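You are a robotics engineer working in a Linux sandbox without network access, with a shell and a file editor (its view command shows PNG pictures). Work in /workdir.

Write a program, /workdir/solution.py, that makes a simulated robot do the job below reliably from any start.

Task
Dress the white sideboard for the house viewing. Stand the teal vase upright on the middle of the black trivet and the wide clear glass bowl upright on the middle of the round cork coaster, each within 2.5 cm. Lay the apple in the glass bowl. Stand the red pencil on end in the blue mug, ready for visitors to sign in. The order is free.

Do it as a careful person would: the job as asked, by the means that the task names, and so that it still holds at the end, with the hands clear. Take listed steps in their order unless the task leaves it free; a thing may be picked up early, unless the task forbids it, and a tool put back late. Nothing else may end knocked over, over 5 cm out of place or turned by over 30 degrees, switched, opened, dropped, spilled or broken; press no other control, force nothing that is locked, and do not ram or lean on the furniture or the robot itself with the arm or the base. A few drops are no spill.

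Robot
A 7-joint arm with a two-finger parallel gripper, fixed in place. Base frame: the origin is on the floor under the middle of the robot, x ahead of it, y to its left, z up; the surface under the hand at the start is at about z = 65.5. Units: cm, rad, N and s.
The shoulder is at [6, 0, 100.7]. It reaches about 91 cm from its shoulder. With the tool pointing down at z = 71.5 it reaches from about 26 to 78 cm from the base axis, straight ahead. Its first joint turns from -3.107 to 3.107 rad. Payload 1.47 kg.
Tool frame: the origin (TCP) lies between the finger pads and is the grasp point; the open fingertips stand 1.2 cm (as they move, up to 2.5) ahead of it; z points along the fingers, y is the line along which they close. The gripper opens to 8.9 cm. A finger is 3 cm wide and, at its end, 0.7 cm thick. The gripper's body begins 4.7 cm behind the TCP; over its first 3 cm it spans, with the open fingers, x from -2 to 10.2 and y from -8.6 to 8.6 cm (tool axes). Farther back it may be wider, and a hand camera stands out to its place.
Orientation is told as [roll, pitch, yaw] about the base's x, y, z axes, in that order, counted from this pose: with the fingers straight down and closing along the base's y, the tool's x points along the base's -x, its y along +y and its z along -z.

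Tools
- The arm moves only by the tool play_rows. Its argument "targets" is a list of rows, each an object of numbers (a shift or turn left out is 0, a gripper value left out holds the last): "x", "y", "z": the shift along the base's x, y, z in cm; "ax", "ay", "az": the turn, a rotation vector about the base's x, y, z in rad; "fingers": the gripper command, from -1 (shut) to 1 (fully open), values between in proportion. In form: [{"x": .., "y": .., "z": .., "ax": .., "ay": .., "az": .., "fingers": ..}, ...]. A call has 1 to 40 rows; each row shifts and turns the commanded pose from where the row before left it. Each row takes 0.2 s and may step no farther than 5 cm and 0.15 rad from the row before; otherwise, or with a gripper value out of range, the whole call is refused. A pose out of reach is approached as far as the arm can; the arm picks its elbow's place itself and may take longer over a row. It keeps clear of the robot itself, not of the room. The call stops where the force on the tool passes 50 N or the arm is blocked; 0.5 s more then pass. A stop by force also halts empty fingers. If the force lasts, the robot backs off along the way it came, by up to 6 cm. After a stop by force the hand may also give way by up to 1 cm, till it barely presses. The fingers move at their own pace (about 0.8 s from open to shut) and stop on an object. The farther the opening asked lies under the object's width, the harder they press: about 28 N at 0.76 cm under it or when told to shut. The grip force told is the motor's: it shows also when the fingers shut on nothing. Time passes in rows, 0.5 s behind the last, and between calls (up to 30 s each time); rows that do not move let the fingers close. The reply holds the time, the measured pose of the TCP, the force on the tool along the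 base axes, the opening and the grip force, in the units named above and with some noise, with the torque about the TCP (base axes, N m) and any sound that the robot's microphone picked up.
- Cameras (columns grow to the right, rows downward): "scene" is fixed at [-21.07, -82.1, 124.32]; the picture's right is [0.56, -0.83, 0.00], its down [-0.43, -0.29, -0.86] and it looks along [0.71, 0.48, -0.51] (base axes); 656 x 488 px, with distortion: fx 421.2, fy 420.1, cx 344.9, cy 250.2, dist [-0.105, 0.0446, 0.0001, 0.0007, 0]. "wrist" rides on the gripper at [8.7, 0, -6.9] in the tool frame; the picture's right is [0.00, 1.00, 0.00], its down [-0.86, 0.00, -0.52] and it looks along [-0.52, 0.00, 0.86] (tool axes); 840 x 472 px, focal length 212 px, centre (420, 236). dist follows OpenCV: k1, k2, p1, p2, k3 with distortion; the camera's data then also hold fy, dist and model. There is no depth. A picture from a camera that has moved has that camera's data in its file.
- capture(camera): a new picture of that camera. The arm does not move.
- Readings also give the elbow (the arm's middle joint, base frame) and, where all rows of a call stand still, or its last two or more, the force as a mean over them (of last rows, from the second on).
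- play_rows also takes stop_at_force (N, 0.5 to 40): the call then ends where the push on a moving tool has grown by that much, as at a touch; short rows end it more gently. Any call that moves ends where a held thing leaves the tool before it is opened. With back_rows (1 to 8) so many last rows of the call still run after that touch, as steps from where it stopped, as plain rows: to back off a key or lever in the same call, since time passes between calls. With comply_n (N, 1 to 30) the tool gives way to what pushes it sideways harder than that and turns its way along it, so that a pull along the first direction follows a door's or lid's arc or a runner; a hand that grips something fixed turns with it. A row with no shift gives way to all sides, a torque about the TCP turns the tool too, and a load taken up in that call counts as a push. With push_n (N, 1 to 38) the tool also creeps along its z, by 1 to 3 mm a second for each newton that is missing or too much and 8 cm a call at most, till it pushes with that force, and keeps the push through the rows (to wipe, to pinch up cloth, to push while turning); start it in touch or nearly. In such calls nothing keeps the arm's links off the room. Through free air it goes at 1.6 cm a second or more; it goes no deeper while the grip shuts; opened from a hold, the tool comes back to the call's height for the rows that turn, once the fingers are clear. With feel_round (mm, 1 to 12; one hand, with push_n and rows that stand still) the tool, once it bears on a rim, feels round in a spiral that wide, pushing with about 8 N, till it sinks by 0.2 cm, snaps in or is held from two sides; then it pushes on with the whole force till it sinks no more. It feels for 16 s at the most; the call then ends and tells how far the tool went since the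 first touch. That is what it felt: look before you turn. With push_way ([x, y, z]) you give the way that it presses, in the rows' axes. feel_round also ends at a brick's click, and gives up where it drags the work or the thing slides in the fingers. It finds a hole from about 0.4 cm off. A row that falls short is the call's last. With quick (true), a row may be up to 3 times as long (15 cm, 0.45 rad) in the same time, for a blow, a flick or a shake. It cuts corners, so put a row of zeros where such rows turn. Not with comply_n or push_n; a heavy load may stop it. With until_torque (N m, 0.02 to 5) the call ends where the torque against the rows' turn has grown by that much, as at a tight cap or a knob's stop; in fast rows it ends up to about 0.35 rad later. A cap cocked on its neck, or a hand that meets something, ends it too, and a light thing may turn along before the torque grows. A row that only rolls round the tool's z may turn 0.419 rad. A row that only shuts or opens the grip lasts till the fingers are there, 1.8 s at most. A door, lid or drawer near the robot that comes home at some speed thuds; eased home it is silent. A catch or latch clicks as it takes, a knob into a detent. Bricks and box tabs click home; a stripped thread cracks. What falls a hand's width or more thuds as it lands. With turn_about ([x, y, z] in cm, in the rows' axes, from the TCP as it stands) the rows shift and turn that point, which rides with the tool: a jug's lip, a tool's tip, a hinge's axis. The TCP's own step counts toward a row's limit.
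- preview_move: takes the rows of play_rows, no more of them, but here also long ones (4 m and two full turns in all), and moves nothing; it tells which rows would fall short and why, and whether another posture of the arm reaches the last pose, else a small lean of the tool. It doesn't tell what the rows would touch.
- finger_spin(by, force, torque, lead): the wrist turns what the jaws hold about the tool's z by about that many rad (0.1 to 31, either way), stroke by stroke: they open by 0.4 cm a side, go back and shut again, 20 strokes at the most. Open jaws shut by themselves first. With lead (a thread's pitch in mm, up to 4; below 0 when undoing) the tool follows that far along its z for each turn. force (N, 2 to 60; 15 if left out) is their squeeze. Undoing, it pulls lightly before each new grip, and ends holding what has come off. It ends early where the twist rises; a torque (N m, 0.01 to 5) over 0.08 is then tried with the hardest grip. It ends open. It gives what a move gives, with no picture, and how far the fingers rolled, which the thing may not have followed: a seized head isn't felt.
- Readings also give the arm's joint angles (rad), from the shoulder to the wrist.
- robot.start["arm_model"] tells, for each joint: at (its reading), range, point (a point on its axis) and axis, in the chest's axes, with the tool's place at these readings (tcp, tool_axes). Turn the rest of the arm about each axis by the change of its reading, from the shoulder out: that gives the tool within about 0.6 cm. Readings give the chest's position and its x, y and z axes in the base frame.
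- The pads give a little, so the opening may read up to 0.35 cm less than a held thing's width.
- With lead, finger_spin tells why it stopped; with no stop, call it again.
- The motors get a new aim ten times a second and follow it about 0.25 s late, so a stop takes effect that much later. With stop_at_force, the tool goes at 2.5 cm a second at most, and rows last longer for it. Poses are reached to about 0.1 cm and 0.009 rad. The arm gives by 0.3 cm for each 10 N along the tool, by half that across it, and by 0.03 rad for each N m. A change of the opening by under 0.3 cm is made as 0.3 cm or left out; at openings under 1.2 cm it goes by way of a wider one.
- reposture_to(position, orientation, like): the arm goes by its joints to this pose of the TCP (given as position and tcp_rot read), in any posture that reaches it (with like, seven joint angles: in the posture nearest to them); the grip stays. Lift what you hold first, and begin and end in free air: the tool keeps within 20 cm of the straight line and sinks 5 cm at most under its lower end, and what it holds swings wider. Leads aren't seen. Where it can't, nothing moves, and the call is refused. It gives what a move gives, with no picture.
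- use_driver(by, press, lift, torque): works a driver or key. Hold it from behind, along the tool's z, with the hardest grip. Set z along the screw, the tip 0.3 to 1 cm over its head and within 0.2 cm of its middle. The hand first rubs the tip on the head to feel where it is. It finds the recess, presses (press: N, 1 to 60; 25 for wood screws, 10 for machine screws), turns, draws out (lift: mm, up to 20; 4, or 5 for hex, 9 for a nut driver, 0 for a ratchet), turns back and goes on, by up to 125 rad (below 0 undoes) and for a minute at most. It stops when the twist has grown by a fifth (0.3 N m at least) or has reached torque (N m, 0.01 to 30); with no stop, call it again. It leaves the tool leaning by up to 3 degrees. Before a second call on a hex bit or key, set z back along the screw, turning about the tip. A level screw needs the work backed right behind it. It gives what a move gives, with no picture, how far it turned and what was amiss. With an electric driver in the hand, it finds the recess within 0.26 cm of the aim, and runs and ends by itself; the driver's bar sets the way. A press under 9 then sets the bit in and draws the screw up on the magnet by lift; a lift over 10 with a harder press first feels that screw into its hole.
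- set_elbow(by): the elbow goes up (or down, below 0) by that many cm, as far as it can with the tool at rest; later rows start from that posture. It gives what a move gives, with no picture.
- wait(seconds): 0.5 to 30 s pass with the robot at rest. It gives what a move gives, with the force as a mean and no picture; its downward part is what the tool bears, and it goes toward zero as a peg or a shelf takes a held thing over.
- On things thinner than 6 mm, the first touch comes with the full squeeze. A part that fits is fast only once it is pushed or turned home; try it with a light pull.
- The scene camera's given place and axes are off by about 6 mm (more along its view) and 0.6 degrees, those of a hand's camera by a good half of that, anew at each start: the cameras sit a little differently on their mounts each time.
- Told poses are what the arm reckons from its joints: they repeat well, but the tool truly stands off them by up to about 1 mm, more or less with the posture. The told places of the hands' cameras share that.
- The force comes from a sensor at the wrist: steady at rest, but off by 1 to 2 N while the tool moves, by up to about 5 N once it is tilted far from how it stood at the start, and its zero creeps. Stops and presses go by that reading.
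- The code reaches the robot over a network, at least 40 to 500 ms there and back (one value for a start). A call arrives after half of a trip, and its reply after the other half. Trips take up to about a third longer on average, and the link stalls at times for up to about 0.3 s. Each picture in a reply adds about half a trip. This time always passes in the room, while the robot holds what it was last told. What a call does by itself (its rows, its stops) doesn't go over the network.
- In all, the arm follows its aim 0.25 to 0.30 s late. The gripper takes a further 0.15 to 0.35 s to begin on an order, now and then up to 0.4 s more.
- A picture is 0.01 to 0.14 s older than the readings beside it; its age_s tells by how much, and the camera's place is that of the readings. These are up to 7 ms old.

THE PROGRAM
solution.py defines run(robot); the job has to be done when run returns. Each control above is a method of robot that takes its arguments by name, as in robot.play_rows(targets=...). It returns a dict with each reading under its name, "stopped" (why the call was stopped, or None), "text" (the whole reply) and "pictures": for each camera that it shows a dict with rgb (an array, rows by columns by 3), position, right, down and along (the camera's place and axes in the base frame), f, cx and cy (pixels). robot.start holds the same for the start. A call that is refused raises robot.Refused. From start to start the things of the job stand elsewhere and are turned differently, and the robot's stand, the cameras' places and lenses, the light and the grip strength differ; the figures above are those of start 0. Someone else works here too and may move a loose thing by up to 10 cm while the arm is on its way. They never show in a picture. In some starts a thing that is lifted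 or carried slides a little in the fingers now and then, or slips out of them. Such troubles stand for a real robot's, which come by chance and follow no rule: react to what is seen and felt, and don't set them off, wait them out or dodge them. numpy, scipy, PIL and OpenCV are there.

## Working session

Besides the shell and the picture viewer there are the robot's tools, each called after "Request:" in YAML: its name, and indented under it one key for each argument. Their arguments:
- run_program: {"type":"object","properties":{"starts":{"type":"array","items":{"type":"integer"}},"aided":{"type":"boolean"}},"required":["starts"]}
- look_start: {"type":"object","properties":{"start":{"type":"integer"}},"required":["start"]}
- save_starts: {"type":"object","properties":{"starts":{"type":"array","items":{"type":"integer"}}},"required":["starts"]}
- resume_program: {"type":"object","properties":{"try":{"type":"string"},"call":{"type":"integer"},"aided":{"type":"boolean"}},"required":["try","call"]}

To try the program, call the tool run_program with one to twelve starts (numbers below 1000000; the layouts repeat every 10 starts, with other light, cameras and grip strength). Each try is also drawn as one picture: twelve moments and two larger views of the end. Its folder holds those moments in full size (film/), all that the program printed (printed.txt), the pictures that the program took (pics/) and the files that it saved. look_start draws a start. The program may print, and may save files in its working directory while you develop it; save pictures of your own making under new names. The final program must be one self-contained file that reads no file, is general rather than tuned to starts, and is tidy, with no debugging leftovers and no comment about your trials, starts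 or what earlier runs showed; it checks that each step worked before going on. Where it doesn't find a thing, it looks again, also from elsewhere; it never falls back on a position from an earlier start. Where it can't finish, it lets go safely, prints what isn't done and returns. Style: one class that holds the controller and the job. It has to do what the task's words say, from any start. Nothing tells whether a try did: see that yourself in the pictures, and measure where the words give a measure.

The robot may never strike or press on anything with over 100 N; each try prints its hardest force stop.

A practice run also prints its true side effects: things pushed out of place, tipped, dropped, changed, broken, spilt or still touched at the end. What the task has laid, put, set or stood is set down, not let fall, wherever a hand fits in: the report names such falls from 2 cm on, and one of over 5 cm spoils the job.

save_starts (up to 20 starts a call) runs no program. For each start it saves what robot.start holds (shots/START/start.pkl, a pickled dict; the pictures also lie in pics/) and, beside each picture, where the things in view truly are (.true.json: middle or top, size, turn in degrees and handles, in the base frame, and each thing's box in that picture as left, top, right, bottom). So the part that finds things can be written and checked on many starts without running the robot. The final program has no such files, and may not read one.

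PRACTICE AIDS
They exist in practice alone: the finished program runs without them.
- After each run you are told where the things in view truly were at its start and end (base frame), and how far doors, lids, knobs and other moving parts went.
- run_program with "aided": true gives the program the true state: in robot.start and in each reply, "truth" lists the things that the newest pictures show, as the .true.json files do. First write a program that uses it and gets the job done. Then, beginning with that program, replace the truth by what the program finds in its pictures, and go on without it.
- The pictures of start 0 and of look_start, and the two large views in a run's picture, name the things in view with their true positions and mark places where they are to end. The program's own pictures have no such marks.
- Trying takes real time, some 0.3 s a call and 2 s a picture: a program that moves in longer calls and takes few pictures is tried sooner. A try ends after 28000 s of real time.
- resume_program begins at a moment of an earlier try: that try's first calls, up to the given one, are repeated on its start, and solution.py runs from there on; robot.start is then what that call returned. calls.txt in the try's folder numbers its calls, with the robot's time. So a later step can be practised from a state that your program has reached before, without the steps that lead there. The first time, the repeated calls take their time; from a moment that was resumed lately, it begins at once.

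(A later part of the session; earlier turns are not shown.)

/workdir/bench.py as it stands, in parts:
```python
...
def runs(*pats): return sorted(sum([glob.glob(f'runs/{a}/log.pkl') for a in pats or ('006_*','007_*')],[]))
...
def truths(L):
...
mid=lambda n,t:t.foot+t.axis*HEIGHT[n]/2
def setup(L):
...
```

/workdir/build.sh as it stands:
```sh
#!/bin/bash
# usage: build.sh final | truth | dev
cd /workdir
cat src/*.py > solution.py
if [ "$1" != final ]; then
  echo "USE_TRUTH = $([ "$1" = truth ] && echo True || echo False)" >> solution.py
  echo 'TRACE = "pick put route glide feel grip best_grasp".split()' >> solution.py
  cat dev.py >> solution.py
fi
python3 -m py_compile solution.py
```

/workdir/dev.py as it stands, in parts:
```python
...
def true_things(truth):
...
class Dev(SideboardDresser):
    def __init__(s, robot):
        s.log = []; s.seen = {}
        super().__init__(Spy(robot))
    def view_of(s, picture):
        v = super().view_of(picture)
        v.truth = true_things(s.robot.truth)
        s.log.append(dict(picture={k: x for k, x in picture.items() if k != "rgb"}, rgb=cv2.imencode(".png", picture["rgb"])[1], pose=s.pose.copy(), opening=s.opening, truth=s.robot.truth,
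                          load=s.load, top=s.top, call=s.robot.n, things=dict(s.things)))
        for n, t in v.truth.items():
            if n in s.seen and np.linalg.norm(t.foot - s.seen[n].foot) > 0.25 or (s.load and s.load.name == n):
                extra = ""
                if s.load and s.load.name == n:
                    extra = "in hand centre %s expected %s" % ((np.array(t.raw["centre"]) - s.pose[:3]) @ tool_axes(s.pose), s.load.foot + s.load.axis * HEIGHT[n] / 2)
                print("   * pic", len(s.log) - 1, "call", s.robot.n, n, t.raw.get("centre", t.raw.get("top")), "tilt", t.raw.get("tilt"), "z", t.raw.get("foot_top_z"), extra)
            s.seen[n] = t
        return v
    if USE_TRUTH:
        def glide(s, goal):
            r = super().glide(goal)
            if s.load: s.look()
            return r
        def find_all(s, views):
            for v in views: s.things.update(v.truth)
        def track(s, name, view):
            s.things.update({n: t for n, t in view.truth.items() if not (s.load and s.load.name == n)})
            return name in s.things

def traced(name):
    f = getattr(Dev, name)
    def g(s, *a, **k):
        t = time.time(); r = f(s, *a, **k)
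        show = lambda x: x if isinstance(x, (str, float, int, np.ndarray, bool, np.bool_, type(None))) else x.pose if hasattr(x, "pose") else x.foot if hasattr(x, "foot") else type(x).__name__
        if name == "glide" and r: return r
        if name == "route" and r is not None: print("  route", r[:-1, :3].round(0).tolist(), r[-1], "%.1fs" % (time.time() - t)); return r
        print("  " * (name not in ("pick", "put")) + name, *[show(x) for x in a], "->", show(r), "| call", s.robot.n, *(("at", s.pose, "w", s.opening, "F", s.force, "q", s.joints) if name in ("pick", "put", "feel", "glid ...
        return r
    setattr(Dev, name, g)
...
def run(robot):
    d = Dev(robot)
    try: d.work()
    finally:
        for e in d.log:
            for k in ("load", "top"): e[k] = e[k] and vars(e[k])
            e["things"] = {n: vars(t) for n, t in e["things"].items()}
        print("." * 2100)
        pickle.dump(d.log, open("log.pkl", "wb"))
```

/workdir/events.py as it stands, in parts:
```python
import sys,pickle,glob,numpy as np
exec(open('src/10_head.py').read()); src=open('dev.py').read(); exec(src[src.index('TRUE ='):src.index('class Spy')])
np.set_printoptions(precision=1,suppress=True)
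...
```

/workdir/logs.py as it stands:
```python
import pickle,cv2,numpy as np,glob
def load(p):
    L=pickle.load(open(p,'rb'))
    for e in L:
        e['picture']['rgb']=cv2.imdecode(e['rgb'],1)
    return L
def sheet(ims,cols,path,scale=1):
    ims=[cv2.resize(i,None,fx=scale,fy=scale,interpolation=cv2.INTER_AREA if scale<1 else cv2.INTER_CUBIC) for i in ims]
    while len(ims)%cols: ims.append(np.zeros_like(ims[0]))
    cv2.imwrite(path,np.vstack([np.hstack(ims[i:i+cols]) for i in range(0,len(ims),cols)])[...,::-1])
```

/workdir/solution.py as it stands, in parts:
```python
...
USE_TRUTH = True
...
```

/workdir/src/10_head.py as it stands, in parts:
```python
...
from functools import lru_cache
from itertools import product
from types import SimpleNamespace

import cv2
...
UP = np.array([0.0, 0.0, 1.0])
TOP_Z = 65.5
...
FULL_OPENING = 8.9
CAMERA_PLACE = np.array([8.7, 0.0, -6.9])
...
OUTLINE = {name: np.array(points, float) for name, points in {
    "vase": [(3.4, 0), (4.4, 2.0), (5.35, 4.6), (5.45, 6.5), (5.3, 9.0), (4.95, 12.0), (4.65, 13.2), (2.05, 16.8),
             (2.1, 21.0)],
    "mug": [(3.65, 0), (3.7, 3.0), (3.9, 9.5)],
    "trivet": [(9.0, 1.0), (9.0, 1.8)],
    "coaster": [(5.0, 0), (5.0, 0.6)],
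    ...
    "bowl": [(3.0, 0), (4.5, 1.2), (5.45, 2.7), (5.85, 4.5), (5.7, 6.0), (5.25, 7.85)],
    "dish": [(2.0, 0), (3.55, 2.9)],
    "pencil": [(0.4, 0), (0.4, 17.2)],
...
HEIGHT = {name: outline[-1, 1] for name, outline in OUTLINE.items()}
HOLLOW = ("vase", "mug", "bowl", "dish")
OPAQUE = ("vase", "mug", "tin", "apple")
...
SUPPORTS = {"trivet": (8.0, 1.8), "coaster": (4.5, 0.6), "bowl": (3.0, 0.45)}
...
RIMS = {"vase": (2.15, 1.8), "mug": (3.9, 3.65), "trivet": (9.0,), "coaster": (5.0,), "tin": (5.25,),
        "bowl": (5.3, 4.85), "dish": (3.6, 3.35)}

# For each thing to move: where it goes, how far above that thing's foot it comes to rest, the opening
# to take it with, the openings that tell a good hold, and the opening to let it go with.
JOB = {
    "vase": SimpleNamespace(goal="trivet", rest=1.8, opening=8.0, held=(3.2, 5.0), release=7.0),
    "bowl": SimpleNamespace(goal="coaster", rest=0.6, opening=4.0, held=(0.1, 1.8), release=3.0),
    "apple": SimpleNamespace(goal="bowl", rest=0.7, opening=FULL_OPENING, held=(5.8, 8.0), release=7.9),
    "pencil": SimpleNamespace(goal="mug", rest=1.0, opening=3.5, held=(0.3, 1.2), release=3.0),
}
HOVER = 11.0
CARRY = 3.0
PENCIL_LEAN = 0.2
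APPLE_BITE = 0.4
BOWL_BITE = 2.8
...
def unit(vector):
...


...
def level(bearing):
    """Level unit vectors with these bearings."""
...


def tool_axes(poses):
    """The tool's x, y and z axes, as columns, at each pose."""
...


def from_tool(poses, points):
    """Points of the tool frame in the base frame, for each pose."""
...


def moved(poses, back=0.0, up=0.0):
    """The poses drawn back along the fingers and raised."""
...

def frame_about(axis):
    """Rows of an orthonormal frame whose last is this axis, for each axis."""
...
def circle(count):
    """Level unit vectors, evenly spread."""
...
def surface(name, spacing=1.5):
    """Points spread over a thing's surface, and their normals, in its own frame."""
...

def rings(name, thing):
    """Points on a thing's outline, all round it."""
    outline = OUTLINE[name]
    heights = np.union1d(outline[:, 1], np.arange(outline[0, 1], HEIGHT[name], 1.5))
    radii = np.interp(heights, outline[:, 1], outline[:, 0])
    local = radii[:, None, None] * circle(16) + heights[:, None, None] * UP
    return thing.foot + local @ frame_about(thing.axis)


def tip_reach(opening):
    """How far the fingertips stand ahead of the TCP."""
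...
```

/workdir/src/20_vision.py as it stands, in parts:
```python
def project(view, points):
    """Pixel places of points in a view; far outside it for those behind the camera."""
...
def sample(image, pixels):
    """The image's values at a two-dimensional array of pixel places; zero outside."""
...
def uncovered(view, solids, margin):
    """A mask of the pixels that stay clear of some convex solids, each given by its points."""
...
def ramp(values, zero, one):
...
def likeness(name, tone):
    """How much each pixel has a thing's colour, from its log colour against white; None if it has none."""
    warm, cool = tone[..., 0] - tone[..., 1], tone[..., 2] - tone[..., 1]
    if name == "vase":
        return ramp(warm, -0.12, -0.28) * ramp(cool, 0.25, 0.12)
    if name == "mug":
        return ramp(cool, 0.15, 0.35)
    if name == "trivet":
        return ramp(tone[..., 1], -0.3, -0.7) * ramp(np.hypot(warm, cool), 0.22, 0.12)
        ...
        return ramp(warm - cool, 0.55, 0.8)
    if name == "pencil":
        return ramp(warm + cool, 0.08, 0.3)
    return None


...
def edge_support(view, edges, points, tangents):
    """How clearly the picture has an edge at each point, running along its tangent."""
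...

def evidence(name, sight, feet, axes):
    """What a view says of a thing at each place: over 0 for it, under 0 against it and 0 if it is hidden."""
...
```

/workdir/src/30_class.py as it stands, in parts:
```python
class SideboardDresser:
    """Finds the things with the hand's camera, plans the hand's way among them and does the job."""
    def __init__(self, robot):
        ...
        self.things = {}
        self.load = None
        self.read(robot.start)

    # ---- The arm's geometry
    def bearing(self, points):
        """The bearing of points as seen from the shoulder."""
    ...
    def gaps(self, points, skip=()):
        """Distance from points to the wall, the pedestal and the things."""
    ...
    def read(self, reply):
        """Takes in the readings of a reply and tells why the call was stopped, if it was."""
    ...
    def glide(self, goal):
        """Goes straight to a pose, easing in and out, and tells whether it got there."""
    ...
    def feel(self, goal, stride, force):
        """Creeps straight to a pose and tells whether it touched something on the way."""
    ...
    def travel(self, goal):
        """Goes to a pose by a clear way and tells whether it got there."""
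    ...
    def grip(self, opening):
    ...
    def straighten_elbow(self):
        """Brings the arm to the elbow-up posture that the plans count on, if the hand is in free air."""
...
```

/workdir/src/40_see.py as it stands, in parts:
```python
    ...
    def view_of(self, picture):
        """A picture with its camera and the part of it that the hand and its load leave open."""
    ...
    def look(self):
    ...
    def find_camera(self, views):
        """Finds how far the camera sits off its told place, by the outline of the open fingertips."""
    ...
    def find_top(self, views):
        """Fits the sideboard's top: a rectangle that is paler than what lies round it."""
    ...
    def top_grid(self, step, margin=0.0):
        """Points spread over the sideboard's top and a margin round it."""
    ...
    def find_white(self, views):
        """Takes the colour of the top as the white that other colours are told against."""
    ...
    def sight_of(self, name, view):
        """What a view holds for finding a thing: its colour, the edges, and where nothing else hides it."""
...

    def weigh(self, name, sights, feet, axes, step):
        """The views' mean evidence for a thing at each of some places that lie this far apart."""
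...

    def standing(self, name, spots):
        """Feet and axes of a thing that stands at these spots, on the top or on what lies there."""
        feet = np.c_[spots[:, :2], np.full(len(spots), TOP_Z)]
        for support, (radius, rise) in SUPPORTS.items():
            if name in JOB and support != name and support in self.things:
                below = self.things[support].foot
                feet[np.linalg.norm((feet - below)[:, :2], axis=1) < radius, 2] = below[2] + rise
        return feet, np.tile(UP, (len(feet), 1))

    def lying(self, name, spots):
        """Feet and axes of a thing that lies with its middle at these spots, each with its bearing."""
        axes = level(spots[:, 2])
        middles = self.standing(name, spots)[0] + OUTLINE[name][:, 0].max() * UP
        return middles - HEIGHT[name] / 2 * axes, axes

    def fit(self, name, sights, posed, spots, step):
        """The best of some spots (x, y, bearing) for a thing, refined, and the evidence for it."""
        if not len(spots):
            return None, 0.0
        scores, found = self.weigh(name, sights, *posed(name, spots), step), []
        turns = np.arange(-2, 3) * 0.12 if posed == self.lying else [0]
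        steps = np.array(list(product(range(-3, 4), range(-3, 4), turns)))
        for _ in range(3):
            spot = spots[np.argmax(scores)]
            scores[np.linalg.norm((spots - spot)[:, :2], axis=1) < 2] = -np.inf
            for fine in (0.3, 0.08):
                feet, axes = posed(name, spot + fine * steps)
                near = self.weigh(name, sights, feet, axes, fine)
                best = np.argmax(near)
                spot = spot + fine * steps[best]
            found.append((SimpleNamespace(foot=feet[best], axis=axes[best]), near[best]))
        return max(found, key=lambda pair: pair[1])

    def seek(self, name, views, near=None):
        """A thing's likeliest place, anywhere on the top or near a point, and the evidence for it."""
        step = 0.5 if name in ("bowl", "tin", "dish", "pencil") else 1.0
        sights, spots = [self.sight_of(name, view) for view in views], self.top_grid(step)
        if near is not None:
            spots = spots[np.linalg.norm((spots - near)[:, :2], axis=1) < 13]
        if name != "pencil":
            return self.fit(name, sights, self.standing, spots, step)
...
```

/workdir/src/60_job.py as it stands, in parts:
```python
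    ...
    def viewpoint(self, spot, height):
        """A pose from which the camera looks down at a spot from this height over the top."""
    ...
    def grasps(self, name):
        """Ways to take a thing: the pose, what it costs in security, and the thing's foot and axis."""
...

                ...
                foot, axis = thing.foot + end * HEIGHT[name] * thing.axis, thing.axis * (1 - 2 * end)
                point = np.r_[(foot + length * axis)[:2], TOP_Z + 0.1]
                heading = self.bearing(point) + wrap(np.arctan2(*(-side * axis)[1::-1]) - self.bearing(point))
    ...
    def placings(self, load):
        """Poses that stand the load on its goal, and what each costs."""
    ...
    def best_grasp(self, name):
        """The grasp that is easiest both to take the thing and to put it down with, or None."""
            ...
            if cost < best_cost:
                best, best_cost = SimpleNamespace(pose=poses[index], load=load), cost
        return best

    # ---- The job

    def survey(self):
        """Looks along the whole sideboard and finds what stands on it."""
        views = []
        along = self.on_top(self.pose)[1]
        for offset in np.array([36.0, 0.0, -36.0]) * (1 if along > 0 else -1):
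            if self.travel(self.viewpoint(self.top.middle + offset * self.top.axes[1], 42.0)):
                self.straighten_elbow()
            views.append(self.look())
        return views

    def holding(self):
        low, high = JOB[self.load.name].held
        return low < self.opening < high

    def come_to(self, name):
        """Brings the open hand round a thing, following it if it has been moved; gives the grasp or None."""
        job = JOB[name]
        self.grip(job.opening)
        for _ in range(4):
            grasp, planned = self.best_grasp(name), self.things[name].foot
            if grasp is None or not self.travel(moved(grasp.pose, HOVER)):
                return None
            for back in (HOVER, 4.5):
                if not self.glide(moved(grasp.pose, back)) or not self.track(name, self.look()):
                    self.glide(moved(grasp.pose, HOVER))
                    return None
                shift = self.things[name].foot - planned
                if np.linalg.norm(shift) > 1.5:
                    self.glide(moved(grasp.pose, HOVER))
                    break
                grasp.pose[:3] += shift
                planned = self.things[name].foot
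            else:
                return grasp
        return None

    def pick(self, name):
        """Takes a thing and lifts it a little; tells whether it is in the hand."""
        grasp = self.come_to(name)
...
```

View /workdir/viz/a.png

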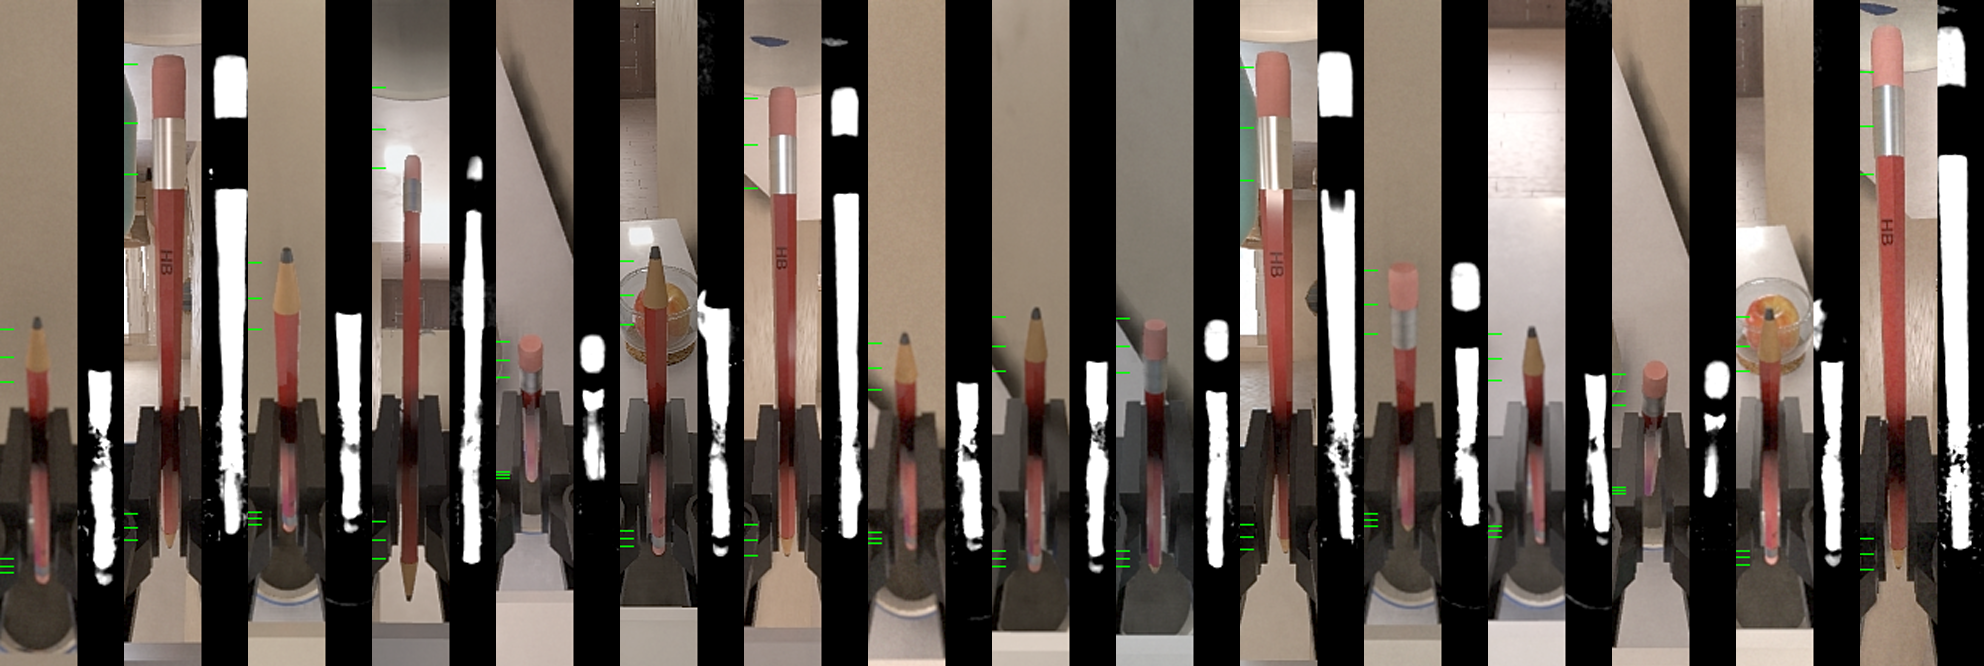

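```bash
cd /workdir && python3 - <<'EOF'
h=open('src/10_head.py').read()
h=h.replace('HOLLOW = ("vase", "mug", "bowl", "dish")','HOLLOW = ("vase", "mug", "bowl")')
h=h.replace('"dish": [(2.0, 0), (3.55, 2.9)]','"dish": [(2.4, 0), (3.3, 1.4), (3.6, 2.9)]')
h=h.replace('''
# For each thing to move''','''# Where the pencil is red, from its blunt end.
PAINT = np.array([(0.0, 0.9), (2.15, 15.7)])
# The evidence that it takes to believe in each thing, in the order in which they are sought.
PROOF = {"tin": 0.35, "vase": 0.4, "mug": 0.35, "apple": 0.2, "trivet": 0.22, "coaster": 0.22, "bowl": 0.33,
         "dish": 0.3, "pencil": 0.12}
# Sets of places to look down from, as (depth, length) from the middle of the top.
SWEEPS = ([(0, 36), (0, 0), (0, -36)], [(-12, 48), (-12, 16), (-12, -16), (-12, -48)], [(10, 24), (10, -24)])

# For each thing to move''')
old=h[h.index('JOB = {'):h.index('HOVER = ')]
h=h.replace(old,'''JOB = {
    "bowl": SimpleNamespace(goal="coaster", rest=0.6, opening=4.0, held=(0.1, 1.8), release=3.0),
    "apple": SimpleNamespace(goal="bowl", rest=0.7, opening=FULL_OPENING, held=(5.8, 8.0), release=7.9),
    "pencil": SimpleNamespace(goal="mug", rest=0.8, opening=3.5, held=(0.3, 1.2), release=3.0),
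    "vase": SimpleNamespace(goal="trivet", rest=1.8, opening=8.0, held=(3.2, 5.0), release=7.0),
}
TRIES = 6
''').replace('PENCIL_LEAN = 0.2\n','PENCIL_LEAN = 0.27\n')
h=h.replace('''def rings(name''','''def middle_of(name, thing):
    return thing.foot + HEIGHT[name] / 2 * thing.axis


def rings(name''')
open('src/10_head.py','w').write(h)

v=open('src/20_vision.py').read()
v=v.replace('''    if name == "pencil":
        return ramp(warm + cool''','''    if name == "dish":
        return ramp(warm - cool, 0.03, 0.1) * ramp(warm - cool, 0.45, 0.3) * ramp(tone[..., 1], -0.9, -0.6)
    if name == "pencil":
        return ramp(warm + cool''')
old=v[v.index('def evidence'):]
v=v.replace(old,'''def line_evidence(sight, feet, axes):
    """How well the pencil's paint shows as a thin red line at each place."""
    view, along = sight.view, np.arange(-0.75, HEIGHT["pencil"] + 1, 0.5)
    painted = ((along > PAINT[:, :1]) & (along < PAINT[:, 1:])).any(axis=0)
    points = feet[:, None] + along[:, None] * axes[:, None]
    aside = unit(np.cross(points - view.position, axes[:, None]))
    beside = np.maximum(*(sample(sight.colour, project(view, points + side * aside)) for side in (-1.1, 1.1)))
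    pixels = project(view, points)
    red = sample(sight.colour, pixels)
    votes = np.where(painted, red - 0.35, -0.5 * red) * (1 - beside) * sample(sight.clear, pixels)
    return votes.sum(axis=1) / painted.sum()


def solid_evidence(name, sight, feet, axes):
    """How well a thing's colour, rim and, in a fine search, silhouette show at each place."""
    view, frames, total = sight.view, frame_about(axes), np.zeros(len(feet))

    def edge_votes(points, tangents):
        points = feet[:, None] + points @ frames
        votes = edge_support(view, sight.edges, points, tangents @ frames) - 0.15
        return np.sum(votes * sample(sight.clear, project(view, points)), axis=1) / max(len(tangents), 24)

    if sight.colour is not None:
        points, normals = surface(name, 1.0 if sight.fine else 3.0)
        points = feet[:, None] + points @ frames
        facing = ramp(np.sum(unit(view.position - points) * (normals @ frames), axis=-1), 0, 0.2)
        pixels = project(view, points)
        votes = (sample(sight.colour, pixels) - 0.45) * sample(sight.clear, pixels) * facing
        total += votes.sum(axis=1) / np.maximum(facing.sum(axis=1), len(normals) / 4)
    if name in RIMS:
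        around = circle(72 if sight.fine else 24)
        total += edge_votes(np.vstack([radius * around + HEIGHT[name] * UP for radius in RIMS[name]]),
                            np.tile(np.cross(UP, around), (len(RIMS[name]), 1)))
    if sight.fine and HEIGHT[name] > 2:
        points, normals = surface(name, 0.6)
        rays = unit(frames[len(feet) // 2] @ (view.position - feet[len(feet) // 2]) - points)
        grazed = np.abs(np.sum(rays * normals, axis=1)) < 0.1
        if grazed.any():
            total += edge_votes(points[grazed], np.cross(rays, normals)[grazed])
    return total


def weigh(name, sights, feet, axes, step):
    """The sights' mean evidence for a thing at places this far apart: under 0 against, near 0 if it is hidden."""
    total = np.zeros(len(feet))
    for sight in sights:
        distance = np.linalg.norm(feet + HEIGHT[name] * axes - sight.view.position, axis=1).min()
        blur = max(0.35 * step * sight.view.focal / max(distance, 8), 0.5)
        sight.edges, sight.fine = cv2.GaussianBlur(sight.view.edges, (0, 0), blur), step < 0.4
        for part in np.array_split(np.arange(len(feet)), len(feet) // 2000 + 1):
            total[part] += (line_evidence(sight, feet[part], axes[part]) if name == "pencil"
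                            else solid_evidence(name, sight, feet[part], axes[part]))
    return total / len(sights)

''')
open('src/20_vision.py','w').write(v)

s=open('src/40_see.py').read()
s=s[:s.index('    def weigh(self')]+'''    def standing(self, name, spots):
        """Feet and axes of a thing that stands at these spots, on the top or on what lies there."""
        feet = np.c_[spots[:, :2], np.full(len(spots), TOP_Z)]
        for support, (radius, rise) in SUPPORTS.items():
            if name in JOB and support != name and support in self.things:
                below = self.things[support].foot
                feet[np.linalg.norm((feet - below)[:, :2], axis=1) < radius, 2] = below[2] + rise
        return feet, np.tile(UP, (len(feet), 1))

    def lying(self, name, spots):
        """Feet and axes of a thing that lies with its middle at these spots, each with its bearing."""
        axes = level(spots[:, 2])
        middles = self.standing(name, spots)[0] + OUTLINE[name][:, 0].max() * UP
        return middles - HEIGHT[name] / 2 * axes, axes

    def fit(self, name, sights, posed, spots, step):
        """The best of some spots (x, y, bearing) for a thing, refined, and the evidence for it."""
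        if not len(spots):
            return None, 0.0
        scores, found = weigh(name, sights, *posed(name, spots), step), []
        turns = np.arange(-2, 3) * 0.12 if posed == self.lying else [0]
        steps = np.array(list(product(range(-3, 4), range(-3, 4), turns)))
        for _ in range(3):
            spot = spots[np.argmax(scores)]
            scores[np.linalg.norm((spots - spot)[:, :2], axis=1) < 2] = -np.inf
            for fine in (0.3, 0.08):
                feet, axes = posed(name, spot + fine * steps)
                near = weigh(name, sights, feet, axes, fine)
                best = np.argmax(near)
                spot = spot + fine * steps[best]
            found.append((SimpleNamespace(foot=feet[best], axis=axes[best]), near[best]))
        return max(found, key=itemgetter(1))

    def fit_lying(self, name, sights, spots, step):
        """The best way for a thing to lie at those of the spots that have its colour."""
        middles = spots[None] + OUTLINE[name][:, 0].max() * UP
        colour = np.max([sample(sight.colour * sight.clear, project(sight.view, middles))[0] for sight in sights], 0)
        spots = [(x, y, bearing) for x, y, _ in spots[colour > 0.3] for bearing in np.arange(0, 2 * np.pi, step / 6)]
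        return self.fit(name, sights, self.lying, np.array(spots), step)

    def fit_in_mug(self, sights):
        """The best way for the pencil to lean in the mug."""
        mug = self.things["mug"].foot
        mouth = mug + HEIGHT["mug"] * UP + 3.25 * circle(64)
        for sight in sights:
            sight.clear = np.maximum(sight.clear, sight.view.open * (1 - uncovered(sight.view, [mouth], 3)))
        floor = mug + JOB["pencil"].rest * UP + np.vstack([radius * circle(16) for radius in (0.8, 2.0, 3.1)])
        feet, axes = np.repeat(floor, len(mouth), axis=0), unit(mouth - floor[:, None]).reshape(-1, 3)
        scores = np.maximum(weigh("pencil", sights, feet, axes, 0.5),
                            weigh("pencil", sights, feet + HEIGHT["pencil"] * axes, -axes, 0.5))
        return SimpleNamespace(foot=feet[np.argmax(scores)], axis=axes[np.argmax(scores)]), scores.max()

    def seek(self, name, views, near=None):
        """A thing's likeliest place, anywhere on the top or near a point, and the evidence for it."""
        step = 0.5 if name in ("bowl", "tin", "pencil") else 1.0
        sights, spots = [self.sight_of(name, view) for view in views], self.top_grid(step)
        if near is not None:
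            spots = spots[np.linalg.norm((spots - near)[:, :2], axis=1) < 13]
        found = [] if name == "pencil" else [self.fit(name, sights, self.standing, spots, step)]
        if name == "pencil" or (name == "vase" and found[0][1] < 0.7):
            found.append(self.fit_lying(name, sights, spots, step))
        if name == "pencil" and "mug" in self.things:
            found.append(self.fit_in_mug(sights))
        return max(found, key=itemgetter(1))

    def find(self, name, views, anywhere=False):
        """Enters a thing where the views show it, and tells whether they do."""
        known = self.things.get(name)
        near = middle_of(name, known) if known else None
        thing, score = self.seek(name, views, None if anywhere else near)
        unmoved = known and thing and np.linalg.norm(middle_of(name, thing) - near) < 1.5
        if score < PROOF[name] * (0.7 if unmoved else 1.0):
            return False
        if name == "pencil" and unmoved and thing.axis @ known.axis < -0.9:
            thing = SimpleNamespace(foot=thing.foot + HEIGHT[name] * thing.axis, axis=-thing.axis)
        self.things[name] = thing
        return True

    def gone(self, name, view):
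        """Whether a view speaks against a thing's being where it was last found."""
        thing = self.things[name]
        return weigh(name, [self.sight_of(name, view)], thing.foot[None], thing.axis[None], 0.39)[0] < -0.08

    def watch(self, name):
        """Looks for a thing, and follows others that have been moved.  Gives "seen", "hidden" or "gone"."""
        view = self.look()
        if self.load and self.load.name == "pencil":
            self.find_held_pencil(view)
        for other in OPAQUE:
            if other != name and other in self.things and not (self.load and other == self.load.name):
                if self.gone(other, view):
                    self.find(other, [view])
        return "seen" if self.find(name, [view]) else "gone" if self.gone(name, view) else "hidden"

    def find_held_pencil(self, view):
        """Finds how the pencil has swung and slid between the pads, by where its paint begins and ends."""
        load, column = self.load, int(project(view, view.pose[:3])[0])
        red = cv2.blur(likeness("pencil", view.tone - self.white), (5, 1))
        votes = (red[:, column - 5:column + 6].max(axis=1) - 0.4) * (1 - red[:, [column - 28, column + 28]].max(axis=1))
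        pinch = np.array([0.0, 0.0, tip_reach(0.7) - 0.5])
        swings, slides = np.array(list(product(np.arange(-1.4, 1.41, 0.02), np.arange(-4, 4.1, 0.2)))).T
        axes = Rotation.from_euler("y", swings[:, None]).apply(load.axis)
        feet = pinch - ((pinch - load.foot) @ load.axis + slides)[:, None] * axes
        scores = []
        for paint in (PAINT, HEIGHT["pencil"] - PAINT):
            ends = feet[:, None, None] + paint[..., None] * axes[:, None, None] - 0.3 * UP
            rows = np.sort(project(view, from_tool(view.pose, ends))[..., 1], axis=2)
            scores.append(np.diff(np.interp(rows, np.arange(len(votes)), np.cumsum(votes)), axis=2).sum(axis=(1, 2)))
        best = np.argmax(np.max(scores, axis=0) - 4 * np.abs(swings) - 1.5 * np.abs(slides))
        load.foot, load.axis = feet[best], axes[best]

'''
open('src/40_see.py','w').write(s)
h=open('src/10_head.py').read().replace('from itertools import product\n','from itertools import product\nfrom operator import itemgetter\n')
open('src/10_head.py','w').write(h)
EOF
./build.sh dev
cat > t_held.py <<'EOF'
from bench import *
import copy
for p in runs(*sys.argv[1:]):
    L=load(p); j,V=setup(L); T=truths(L); out=''
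    idx=[i for i,e in enumerate(L) if e['load'] and e['load']['name']=='pencil' and e['opening']>0.2]
    for i in (idx[0],idx[-2]):
        e=L[i]; v=view(j,e); old=copy.copy(j.load); t=true_things(e['truth']).get('pencil'); j.find_held_pencil(v)
        tr=(np.array(t.raw['centre'])-v.pose[:3])@tool_axes(v.pose) if t else np.nan
        out+=' | dfoot %s err mid %s'%((j.load.foot-old.foot)[::2],(mid('pencil',j.load)-tr)[::2])
    j.load=None; V=[view(j,e) for e in L[-3:]]; j.things=dict(T[-1]); s=''
    th,sc=j.seek('pencil',V); s+=' end: %.2f z%.2f e%.1f'%(sc,th.axis[2],np.linalg.norm(mid('pencil',th)-T[-1]['pencil'].raw['centre']))
    si=[j.sight_of('pencil',v) for v in V]; s+=' lying %.2f'%j.fit_lying('pencil',si,j.top_grid(.5),.5)[1]
    th,sc=j.seek('pencil',[view(j,L[idx[-1]+1])],j.things['mug'].foot); s+=' after %.2f z%.2f'%(sc,th.axis[2] if th else 9)
    print(p[5:16],out,s)
EOF
export OMP_NUM_THREADS=1 OPENBLAS_NUM_THREADS=1; python3 t_survey.py > /tmp/a.txt & python3 t_held.py; wait; tail -6 /tmp/a.txt
```

```text
006_start1/  | dfoot [ 0.55 -0.45] err mid [ 0.55 -0.42] | dfoot [ 0.55 -0.45] err mid [ 0.58 -0.46]  end: 0.27 z0.86 e0.8 lying -0.06 after 0.51 z1.00
006_start3/  | dfoot [ 0.2 -0.2] err mid [ 0.13 -0.13] | dfoot [ 0.  -0.2] err mid [-0.04 -0.21]  end: 0.34 z0.87 e1.1 lying -0.00 after 0.16 z0.86
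006_start4/  | dfoot [ 0.5  -0.49] err mid [ 0.44 -0.62] | dfoot [ 0.75 -0.35] err mid [ 0.69 -0.63]  end: 0.38 z0.81 e0.3 lying -0.04 after 0.55 z0.91
006_start5/  | dfoot [-0.11 -0.39] err mid [-0.   -0.35] | dfoot [-1.6   4.77] err mid [ 1.05 -0.12]  end: 0.45 z0.00 e0.9 lying 0.45 after 0.11 z0.00
006_start6/  | dfoot [ 2.82 -0.86] err mid [ 2.09 -1.72] | dfoot [ 1.24 -1.11] err mid [ 0.99 -1.27]  end: 0.22 z0.81 e0.2 lying -0.03 after 0.56 z0.81
006_start7/  | dfoot [ 0.38 -0.23] err mid [ 0.44 -0.45] | dfoot [ 0.55 -0.45] err mid [ 0.62 -0.34]  end: 0.37 z0.86 e0.7 lying -0.03 after 0.55 z0.96
006_start8/  | dfoot [-0.09 -1.23] err mid [-0.13 -0.53] | dfoot [ 0.09 -0.8 ] err mid [-0.04 -0.48]  end: 0.32 z0.86 e0.5 lying -0.06 after 0.22 z0.86
006_start9/  | dfoot [ 0.9  -0.55] err mid [ 0.83 -0.67] | dfoot [ 0.9  -0.55] err mid [ 0.83 -0.78]  end: 0.39 z0.81 e0.1 lying -0.06 after 0.57 z1.00
007_start10  | dfoot [ 0.78 -0.25] err mid [ 0.71 -0.34] | dfoot [ 0.58 -0.22] err mid [ 0.55 -0.31]  end: 0.36 z0.86 e0.9 lying -0.04 after 0.53 z0.99
007_start12  | dfoot [-0.05 -0.38] err mid [ 0.07 -0.43] | dfoot [-0.05 -0.38] err mid [ 0.1  -0.34]  end: 0.30 z0.81 e0.2 lying -0.03 after 0.49 z0.93
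007_start13  | dfoot [-0.   -0.41] err mid [-0.04 -0.17] | dfoot [-0.02 -0.83] err mid [-0.01 -0.16]  end: 0.37 z0.86 e0.8 lying 0.00 after 0.13 z0.86
007_start14  | dfoot [ 0.31 -0.44] err mid [ 0.24 -0.57] | dfoot [ 0.5  -0.49] err mid [ 0.46 -0.64]  end: 0.37 z0.81 e0.2 lying -0.06 after 0.48 z0.91
007_start15  | dfoot [0.91 0.18] err mid [ 0.66 -0.44] | dfoot [ 0.7 -0.5] err mid [ 0.69 -0.62]  end: 0.38 z0.86 e0.7 lying -0.04 after 0.56 z1.00
007_start16  | dfoot [6.17 9.45] err mid [0.95 5.31] | dfoot [8.11 6.85] err mid [2.22 2.51]  end: 0.33 z0.81 e0.2 lying -0.02 after 0.54 z1.00
007_start17  | dfoot [ 0.38 -0.19] err mid [ 0.43 -0.35] | dfoot [0.62 0.02] err mid [ 0.55 -0.47]  end: 0.35 z0.81 e0.3 lying -0.03 after 0.54 z0.96
007_start18  | dfoot [ 0.44 -0.33] err mid [-0.17 -0.47] | dfoot [ 0.49 -0.77] err mid [-0.11 -0.49]  end: 0.35 z0.86 e0.5 lying -0.05 after 0.23 z0.86
dish     err  0.78  0.25  0.27  0.57  0.25  0.81  0.45  0.10  0.26  0.51  0.40  0.47  0.02  0.10  0.66  0.38
         sc   1.07  1.23  1.37  0.69  0.64  0.40  0.36  0.82  0.94  0.55  1.24  1.33  0.73  0.50  0.34  0.32
         2nd  0.20  0.31  0.46  0.33  0.46  0.31  0.19  0.38  0.55  0.18  0.28  0.19  0.32  0.18  0.21  0.17
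pencil   err  0.12  0.20  0.33  0.29  1.08  0.12  0.66  0.16  0.55  0.27  0.12  0.18  0.47  0.72  0.34  0.92
         sc   0.40  0.41  0.46  0.43  0.34  0.23  0.28  0.32  0.46  0.39  0.41  0.44  0.35  0.38  0.26  0.31
         2nd -0.02 -0.05  0.01 -0.05 -0.04 -0.08 -0.06 -0.03 -0.07 -0.06 -0.05 -0.00 -0.05 -0.03 -0.05 -0.06
```

```bash
cd /workdir && python3 - <<'EOF'
s=open('src/40_see.py').read()
s=s[:s.index('    def find_held_pencil')]+'''    def find_held_pencil(self, view):
        """Finds how the pencil has swung and slid between the pads, by where its paint begins and ends."""
        load, pinch = self.load, np.array([0.0, 0.0, tip_reach(0.7) - 0.7])
        pads = project(view, from_tool(view.pose, pinch + [(1.2, 0, 0), (-1.6, 0, 0)]))
        (column, first), (_, last) = pads.astype(int)
        red = cv2.blur(likeness("pencil", view.tone - self.white), (5, 1))
        beside = red[:, [column - 28, column + 28]].max(axis=1)
        votes = (red[:, column - 5:column + 6].max(axis=1) - 0.4) * (1 - beside)
        votes[first:last] = np.maximum(votes[first:last], 0)
        swings, slides = np.array(list(product(np.arange(-1.2, 1.21, 0.02), np.arange(-4, 4.1, 0.2)))).T
        axes = Rotation.from_euler("y", swings[:, None]).apply(load.axis)
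        feet = pinch + Rotation.from_euler("y", swings[:, None]).apply(load.foot - pinch) - slides[:, None] * axes
        near_side = feet + 0.4 * unit(np.cross(np.cross(axes, CAMERA_PLACE - pinch), axes))
        scores = []
        for paint in (PAINT, HEIGHT["pencil"] - PAINT):
            ends = near_side[:, None, None] + paint[..., None] * axes[:, None, None]
            rows = np.sort(project(view, from_tool(view.pose, ends))[..., 1], axis=2)
            scores.append(np.diff(np.interp(rows, np.arange(len(votes)), np.cumsum(votes)), axis=2).sum(axis=(1, 2)))
        best = np.argmax(np.max(scores, axis=0) - 12 * np.abs(swings) - 2.5 * np.abs(slides))
        load.foot, load.axis = feet[best], axes[best]

'''
open('src/40_see.py','w').write(s)
EOF
./build.sh dev
cat > t_held.py <<'EOF'
from bench import *
import copy
for p in runs(*sys.argv[1:]):
    L=load(p); j,V=setup(L); T=truths(L); out=''
    idx=[i for i,e in enumerate(L) if e['load'] and e['load']['name']=='pencil' and e['opening']>0.2]
    for i in (idx[0],idx[-2]):
        e=L[i]; v=view(j,e); j.load.foot=j.load.foot-[0,0,0.2]; old=copy.copy(j.load); t=true_things(e['truth']).get('pencil'); j.find_held_pencil(v)
        tr=(np.array(t.raw['centre'])-v.pose[:3])@tool_axes(v.pose) if t else np.nan
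        out+=' | dfoot %s err mid %s was %s'%((j.load.foot-old.foot)[::2],(mid('pencil',j.load)-tr)[::2],(mid('pencil',old)-tr)[::2])
    # pretend the plan was wrong by a swing of -0.35
    good=copy.copy(j.load); pin=np.array([0,0,1.8]); R=Rotation.from_euler('y',0.35*np.sign(good.foot[0])); j.load.foot=pin+R.apply(good.foot-pin); j.load.axis=R.apply(good.axis); j.find_held_pencil(v)
    print(p[5:16],out,'| recov',(j.load.foot-good.foot)[::2])
EOF
python3 t_held.py
```

```text
006_start1/  | dfoot [ 0.4  -0.05] err mid [ 0.39 -0.21] was [-0.   -0.17] | dfoot [ 0.4  -0.05] err mid [ 0.43 -0.26] was [ 0.03 -0.21] | recov [-0.12 -1.08]
006_start3/  | dfoot [ 0.2 -0. ] err mid [ 0.13 -0.13] was [-0.07 -0.13] | dfoot [ 0. -0.] err mid [-0.04 -0.2 ] was [-0.04 -0.2 ] | recov [ 0.01 -0.1 ]
006_start4/  | dfoot [ 0.39 -0.1 ] err mid [ 0.37 -0.25] was [-0.02 -0.16] | dfoot [ 0.39 -0.1 ] err mid [ 0.42 -0.25] was [ 0.03 -0.15] | recov [-0.39 -0.66]
006_start5/  | dfoot [-0.19 -0.05] err mid [-0.13 -0.05] was [0.07 0.  ] | dfoot [-1.73  3.39] err mid [ 0.18 -0.76] was [ 0.65 -1.34] | recov [-0.03  0.37]
006_start6/  | dfoot [ 0.35 -0.18] err mid [ 0.25 -0.22] was [-0.1  -0.04] | dfoot [ 0.35 -0.18] err mid [ 0.27 -0.25] was [-0.08 -0.06] | recov [0.06 0.11]
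006_start7/  | dfoot [0.43 0.15] err mid [ 0.49 -0.27] was [ 0.09 -0.25] | dfoot [ 0.4  -0.05] err mid [ 0.47 -0.13] was [ 0.07 -0.09] | recov [0.01 0.1 ]
006_start8/  | dfoot [-0.1  -0.84] err mid [-0.15 -0.34] was [ 0.01 -0.18] | dfoot [ 0.06 -0.42] err mid [-0.07 -0.29] was [-0.09 -0.22] | recov [ 0.02 -0.1 ]
006_start9/  | dfoot [0.65 0.09] err mid [ 0.59 -0.23] was [-0.02 -0.15] | dfoot [ 0.58 -0.14] err mid [ 0.56 -0.41] was [-0.02 -0.26] | recov [0.03 0.12]
007_start10  | dfoot [0.63 0.16] err mid [ 0.56 -0.13] was [-0.05 -0.12] | dfoot [0.44 0.19] err mid [ 0.41 -0.1 ] was [-0.   -0.12] | recov [-0.03 -0.12]
007_start12  | dfoot [-0.  0.] err mid [ 0.11 -0.25] was [ 0.11 -0.25] | dfoot [-0.  0.] err mid [ 0.14 -0.16] was [ 0.14 -0.16] | recov [0.01 0.13]
007_start13  | dfoot [ 0.   -0.21] err mid [-0.03 -0.17] was [-0.04 -0.13] | dfoot [-0.01 -0.63] err mid [ 0.   -0.16] was [-0.   -0.05] | recov [0.01 0.11]
007_start14  | dfoot [0. 0.] err mid [-0.03 -0.16] was [-0.03 -0.16] | dfoot [ 0.19 -0.05] err mid [ 0.19 -0.24] was [-0.   -0.19] | recov [0.02 0.1 ]
007_start15  | dfoot [0.46 0.14] err mid [ 0.36 -0.19] was [-0.06 -0.16] | dfoot [0.46 0.14] err mid [ 0.45 -0.18] was [ 0.03 -0.15] | recov [-0.04 -0.12]
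007_start16  | dfoot [1.28 0.13] err mid [ 0.97 -0.39] was [-0.06 -0.07] | dfoot [ 0.71 -0.37] err mid [ 0.65 -0.47] was [-0.06 -0.1 ] | recov [-0.07 -0.1 ]
007_start17  | dfoot [0.44 0.19] err mid [ 0.48 -0.17] was [ 0.07 -0.19] | dfoot [0.48 0.43] err mid [ 0.42 -0.26] was [-0.02 -0.35] | recov [-0.14 -0.84]
007_start18  | dfoot [0.4  0.05] err mid [-0.22 -0.28] was [-0.61 -0.33] | dfoot [ 0.46 -0.39] err mid [-0.14 -0.31] was [-0.56 -0.27] | recov [ 0.02 -0.11]
```

```bash
cd /workdir && python3 - <<'EOF'
h=open('src/10_head.py').read().replace('(2.15, 15.7)','(2.15, 15.9)'); open('src/10_head.py','w').write(h)
s=open('src/40_see.py').read()
s=s.replace('''        found = [] if name == "pencil" else''','''        if name == "dish":
            spots = spots[self.gaps(spots + 1.5 * UP, (name,)) > 3]
        found = [] if name == "pencil" else''')
open('src/40_see.py','w').write(s)
j=open('src/60_job.py').read()
plan=j[:j.index('    # ---- The job')]
plan=plan.replace("point = np.r_[(foot + length * axis)[:2], TOP_Z + 0.1]","point = foot + length * axis - 0.3 * UP")
plan=plan.replace("SimpleNamespace(pose=poses[index], load=load), cost","SimpleNamespace(index=index, pose=poses[index], load=load), cost")
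open('src/50_plan.py','w').write(plan)
open('src/60_job.py','w').write('''    # ---- The job

    def look_down(self, spot):
        """A view from above a spot, or from where the hand is if it can't get there."""
        if self.travel(self.viewpoint(spot, 42.0)):
            self.straighten_elbow()
        return self.look()

    def sweep(self, places):
        """Views from above some places on the top, beginning at the nearer end."""
        spots = self.top.middle + np.array(places) @ self.top.axes
        first, last = np.linalg.norm(spots[[0, -1]] - self.pose[:2], axis=1)
        return [self.look_down(spot) for spot in (spots if first < last else spots[::-1])]

    def survey(self, views=None):
        """Finds every thing afresh, looking from other places for those that it misses."""
        self.grip(FULL_OPENING)
        missing, needed = list(PROOF), set(JOB) | {job.goal for job in JOB.values()}
        for places in SWEEPS:
            views = views or self.sweep(places)
            missing = [name for name in missing if not self.find(name, views, anywhere=True)]
            for name in missing:
                if name in self.things and (name in JOB or all(self.gone(name, view) for view in views)):
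                    del self.things[name]
            if needed <= set(self.things):
                break
            views = None

    def holding(self):
        low, high = JOB[self.load.name].held
        return low < self.opening < high

    def close_in(self, name, grasp):
        """From over a thing, feels the way to the grasp, looking at each stage; tells whether it got there."""
        for back in (4.5, 0.7 if name == "pencil" else 0.0, None):
            if self.watch(name) != "seen":
                return False
            ways = self.grasps(name)
            change = ways[min(grasp.index, len(ways) - 1)][0] - grasp.pose
            if np.linalg.norm(change * [1, 1, 1, 8, 8, 8]) > 1.5:
                return False
            if back is None:
                return True
            grasp.pose = grasp.pose + change
            if self.feel(moved(grasp.pose, back), 0.45, 5):
                return False

    def pick(self, name):
        """Takes a thing and lifts it a little; tells whether it is in the hand."""
        self.grip(JOB[name].opening)
        for _ in range(2):
            grasp = self.best_grasp(name)
            if grasp is None or not self.travel(moved(grasp.pose, HOVER)):
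                return False
            if self.close_in(name, grasp):
                break
            self.glide(moved(grasp.pose, HOVER))
        else:
            return False
        if name == "pencil" and self.feel(moved(grasp.pose, -0.4), 0.08, 3):
            self.glide(moved(self.pose, up=0.15))
        self.grip(0.0)
        self.load, self.taken_at = grasp.load, self.pose
        return self.holding() and self.glide(moved(self.pose, up=CARRY)) and self.holding()

    def best_placing(self):
        poses, costs = self.placings(self.load)
        costs += 0.2 * np.abs(poses - self.pose)[:, 3:].sum(axis=1)
        return poses[np.argmin(costs)] if np.isfinite(costs.min()) else None

    def aim(self, pose):
        """Looks at the load and its goal; gives the pose that sets it down now, or None if that is another."""
        if self.watch(JOB[self.load.name].goal) == "gone":
            return None
        poses, costs = self.placings(self.load)
        changes = np.linalg.norm((poses - pose) * [1, 1, 1, 8, 8, 8], axis=1) + np.where(np.isinf(costs), 99, 0)
        return poses[np.argmin(changes)] if changes.min() < 2.0 else None

    def put(self, name):
        """Carries the load to its goal and sets it down there; tells whether it did."""
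        job = JOB[name]
        rise = HEIGHT[job.goal] - job.rest + 2.0
        for _ in range(4):
            pose = self.best_placing()
            if pose is None or not self.travel(moved(pose, up=rise)) or not self.holding():
                return False
            pose = self.aim(pose)
            if pose is None:
                continue
            above = moved(pose, up=rise)
            self.glide(above)
            touched = self.feel(moved(pose, up=job.slack), 0.4, 4)
            if not self.holding():
                return False
            if (touched and job.goal in HOLLOW) or self.aim(pose) is None:
                self.glide(above)
                continue
            if touched or self.feel(moved(pose, up=-2.0), 0.12, 3):
                self.let_go()
                return True
        return False

    def put_back(self):
        """Frees the hand: what it still holds goes back where it stood, or else straight down till it is borne."""
        if self.holding():
            self.travel(moved(self.taken_at, up=CARRY))
        if self.holding():
            self.feel(moved(self.pose, up=self.taken_at[2] - 2.0 - self.pose[2]), 0.15, 3)
        self.let_go()

    def let_go(self):
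        """Enters the load among the things where the hand has it, opens the hand and draws it back."""
        name, tool = self.load.name, tool_axes(self.pose)
        if self.holding():
            self.things[name] = SimpleNamespace(foot=self.pose[:3] + tool @ self.load.foot, axis=tool @ self.load.axis)
        self.load = None
        if name == "apple" and self.in_bowl(self.pose):
            self.leave_bowl()
        else:
            self.grip(JOB[name].release)
        self.glide(moved(self.pose, HOVER))

    def in_bowl(self, pose):
        return "bowl" in self.things and np.linalg.norm(pose[:3] - self.things["bowl"].foot - 9.0 * UP) < 3.5

    def leave_bowl(self):
        """Lets the apple go and draws the fingertips out from under the bowl's rim without lifting the bowl."""
        for more in (0.6, 1.1, 1.8):
            self.grip(self.opening + more)
            self.grip(6.2)
            if self.opening < 6.5:
                break
        low = self.pose
        if self.feel(moved(low, up=2.5), 0.3, 3):
            self.glide(low)
            self.grip(5.4)
            self.glide(moved(low, up=2.5))

    def done(self, name):
        """Whether a thing was last seen as the job wants it."""
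        thing, goal = self.things.get(name), self.things.get(JOB[name].goal)
        if not thing or not goal:
            return False
        limit = 3.5 if name == "pencil" else 2.1 if name == "apple" or (name == "bowl" and self.done("apple")) else 1.5
        return thing.axis[2] > 0.7 and np.linalg.norm((thing.foot - goal.foot)[:2]) < limit

    def check(self, name):
        """Looks whether a thing stands as it should, from above if the hand's own view doesn't tell."""
        seen = self.watch(name) == "seen" or self.find(name, [self.look_down(self.things[name].foot)])
        return seen and self.done(name)

    def next_thing(self, tries):
        """The thing to move next, or None.  The apple waits for the bowl."""
        names = [name for name, job in JOB.items()
                 if name in self.things and job.goal in self.things and tries[name] < TRIES and not self.done(name)]
        return min((name for name in names if name != "apple" or "bowl" not in names), key=tries.get, default=None)

    def work(self):
        """Moves the things one by one, till a last survey shows nothing more that can be done."""
        first = self.view_of(self.robot.start["pictures"]["wrist"])
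        self.find_top([first])
        self.grip(FULL_OPENING)
        views = self.sweep(SWEEPS[0])
        self.find_camera(views)
        self.find_top([first] + views)
        self.find_white(views)
        self.survey(views)
        tries = dict.fromkeys(JOB, 0)
        while name := self.next_thing(tries):
            tries[name] += 1
            worked = self.pick(name) and self.put(name) and self.check(name)
            if self.load:
                self.put_back()
            if not worked or not self.next_thing(tries):
                self.survey()

    def run(self):
        try:
            self.work()
        except self.robot.Refused as refusal:
            print("The robot refused a move:", refusal)
            if self.load:
                self.put_back()
        for name, job in JOB.items():
            if not self.done(name):
                print(f"Not done: the {name} isn't where it belongs, at the {job.goal}.")


def run(robot):
    SideboardDresser(robot).run()
''')
h=open('src/10_head.py').read()
old=h[h.index('# For each thing to move'):h.index('TRIES = ')]
h=h.replace(old,'''# For each thing to move: where it goes, how far above that thing's foot it comes to rest, how much sooner it
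# may touch, the opening to take it with, the openings that tell a good hold, and the opening to let it go with.
JOB = {
    "bowl": SimpleNamespace(goal="coaster", rest=0.6, slack=1.0, opening=4.0, held=(0.1, 1.8), release=3.0),
    "apple": SimpleNamespace(goal="bowl", rest=0.7, slack=1.8, opening=FULL_OPENING, held=(5.8, 8.0), release=8.5),
    "pencil": SimpleNamespace(goal="mug", rest=0.8, slack=2.0, opening=3.5, held=(0.3, 1.2), release=3.0),
    "vase": SimpleNamespace(goal="trivet", rest=1.8, slack=1.0, opening=8.0, held=(3.2, 5.0), release=7.0),
}
''')
open('src/10_head.py','w').write(h)
c=open('src/30_class.py').read().replace("        self.load = None\n","        self.load = None\n        self.taken_at = None\n"); open('src/30_class.py','w').write(c)
d=open('dev.py').read()
d=d[:d.index('    if USE_TRUTH:')]+'''    def find(s, name, views, anywhere=False):
        r = super().find(name, views, anywhere)
        t = next((v.truth[name] for v in views if name in v.truth), None)
        e = np.linalg.norm((middle_of(name, t) - middle_of(name, s.things[name]))[:2]) if t and r else 0
        if not r or e > 0.8 or not anywhere: print("    find", name, "pic", len(s.log) - 1, r, "score %.2f" % s.score, "err %.1f" % e, middle_of(name, s.things[name]) if r else "")
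        return r
    def seek(s, *a):
        r = super().seek(*a); s.score = r[1]; return r

'''+d[d.index('def traced'):]
d=d.replace('try: d.work()','try: d.run()').replace('load=s.load,','load=s.load and SimpleNamespace(**vars(s.load)),').replace('print("." * 2100)','print("." * 2500)').replace('name not in ("pick", "put")','name not in ("pick", "put", "survey", "check", "put_back")')
open('dev.py','w').write(d)
b=open('build.sh').read().replace('pick put route glide feel grip best_grasp','pick put route glide feel grip best_grasp survey check put_back aim'); open('build.sh','w').write(b)
EOF
./build.sh dev && grep -n "apple" src/50_plan.py
```

```text
38:            elif name == "apple":
63:        if name == "apple":
74:        if name == "apple":
89:            key = () if name == "apple" else tuple(load.axis.round(2))
```

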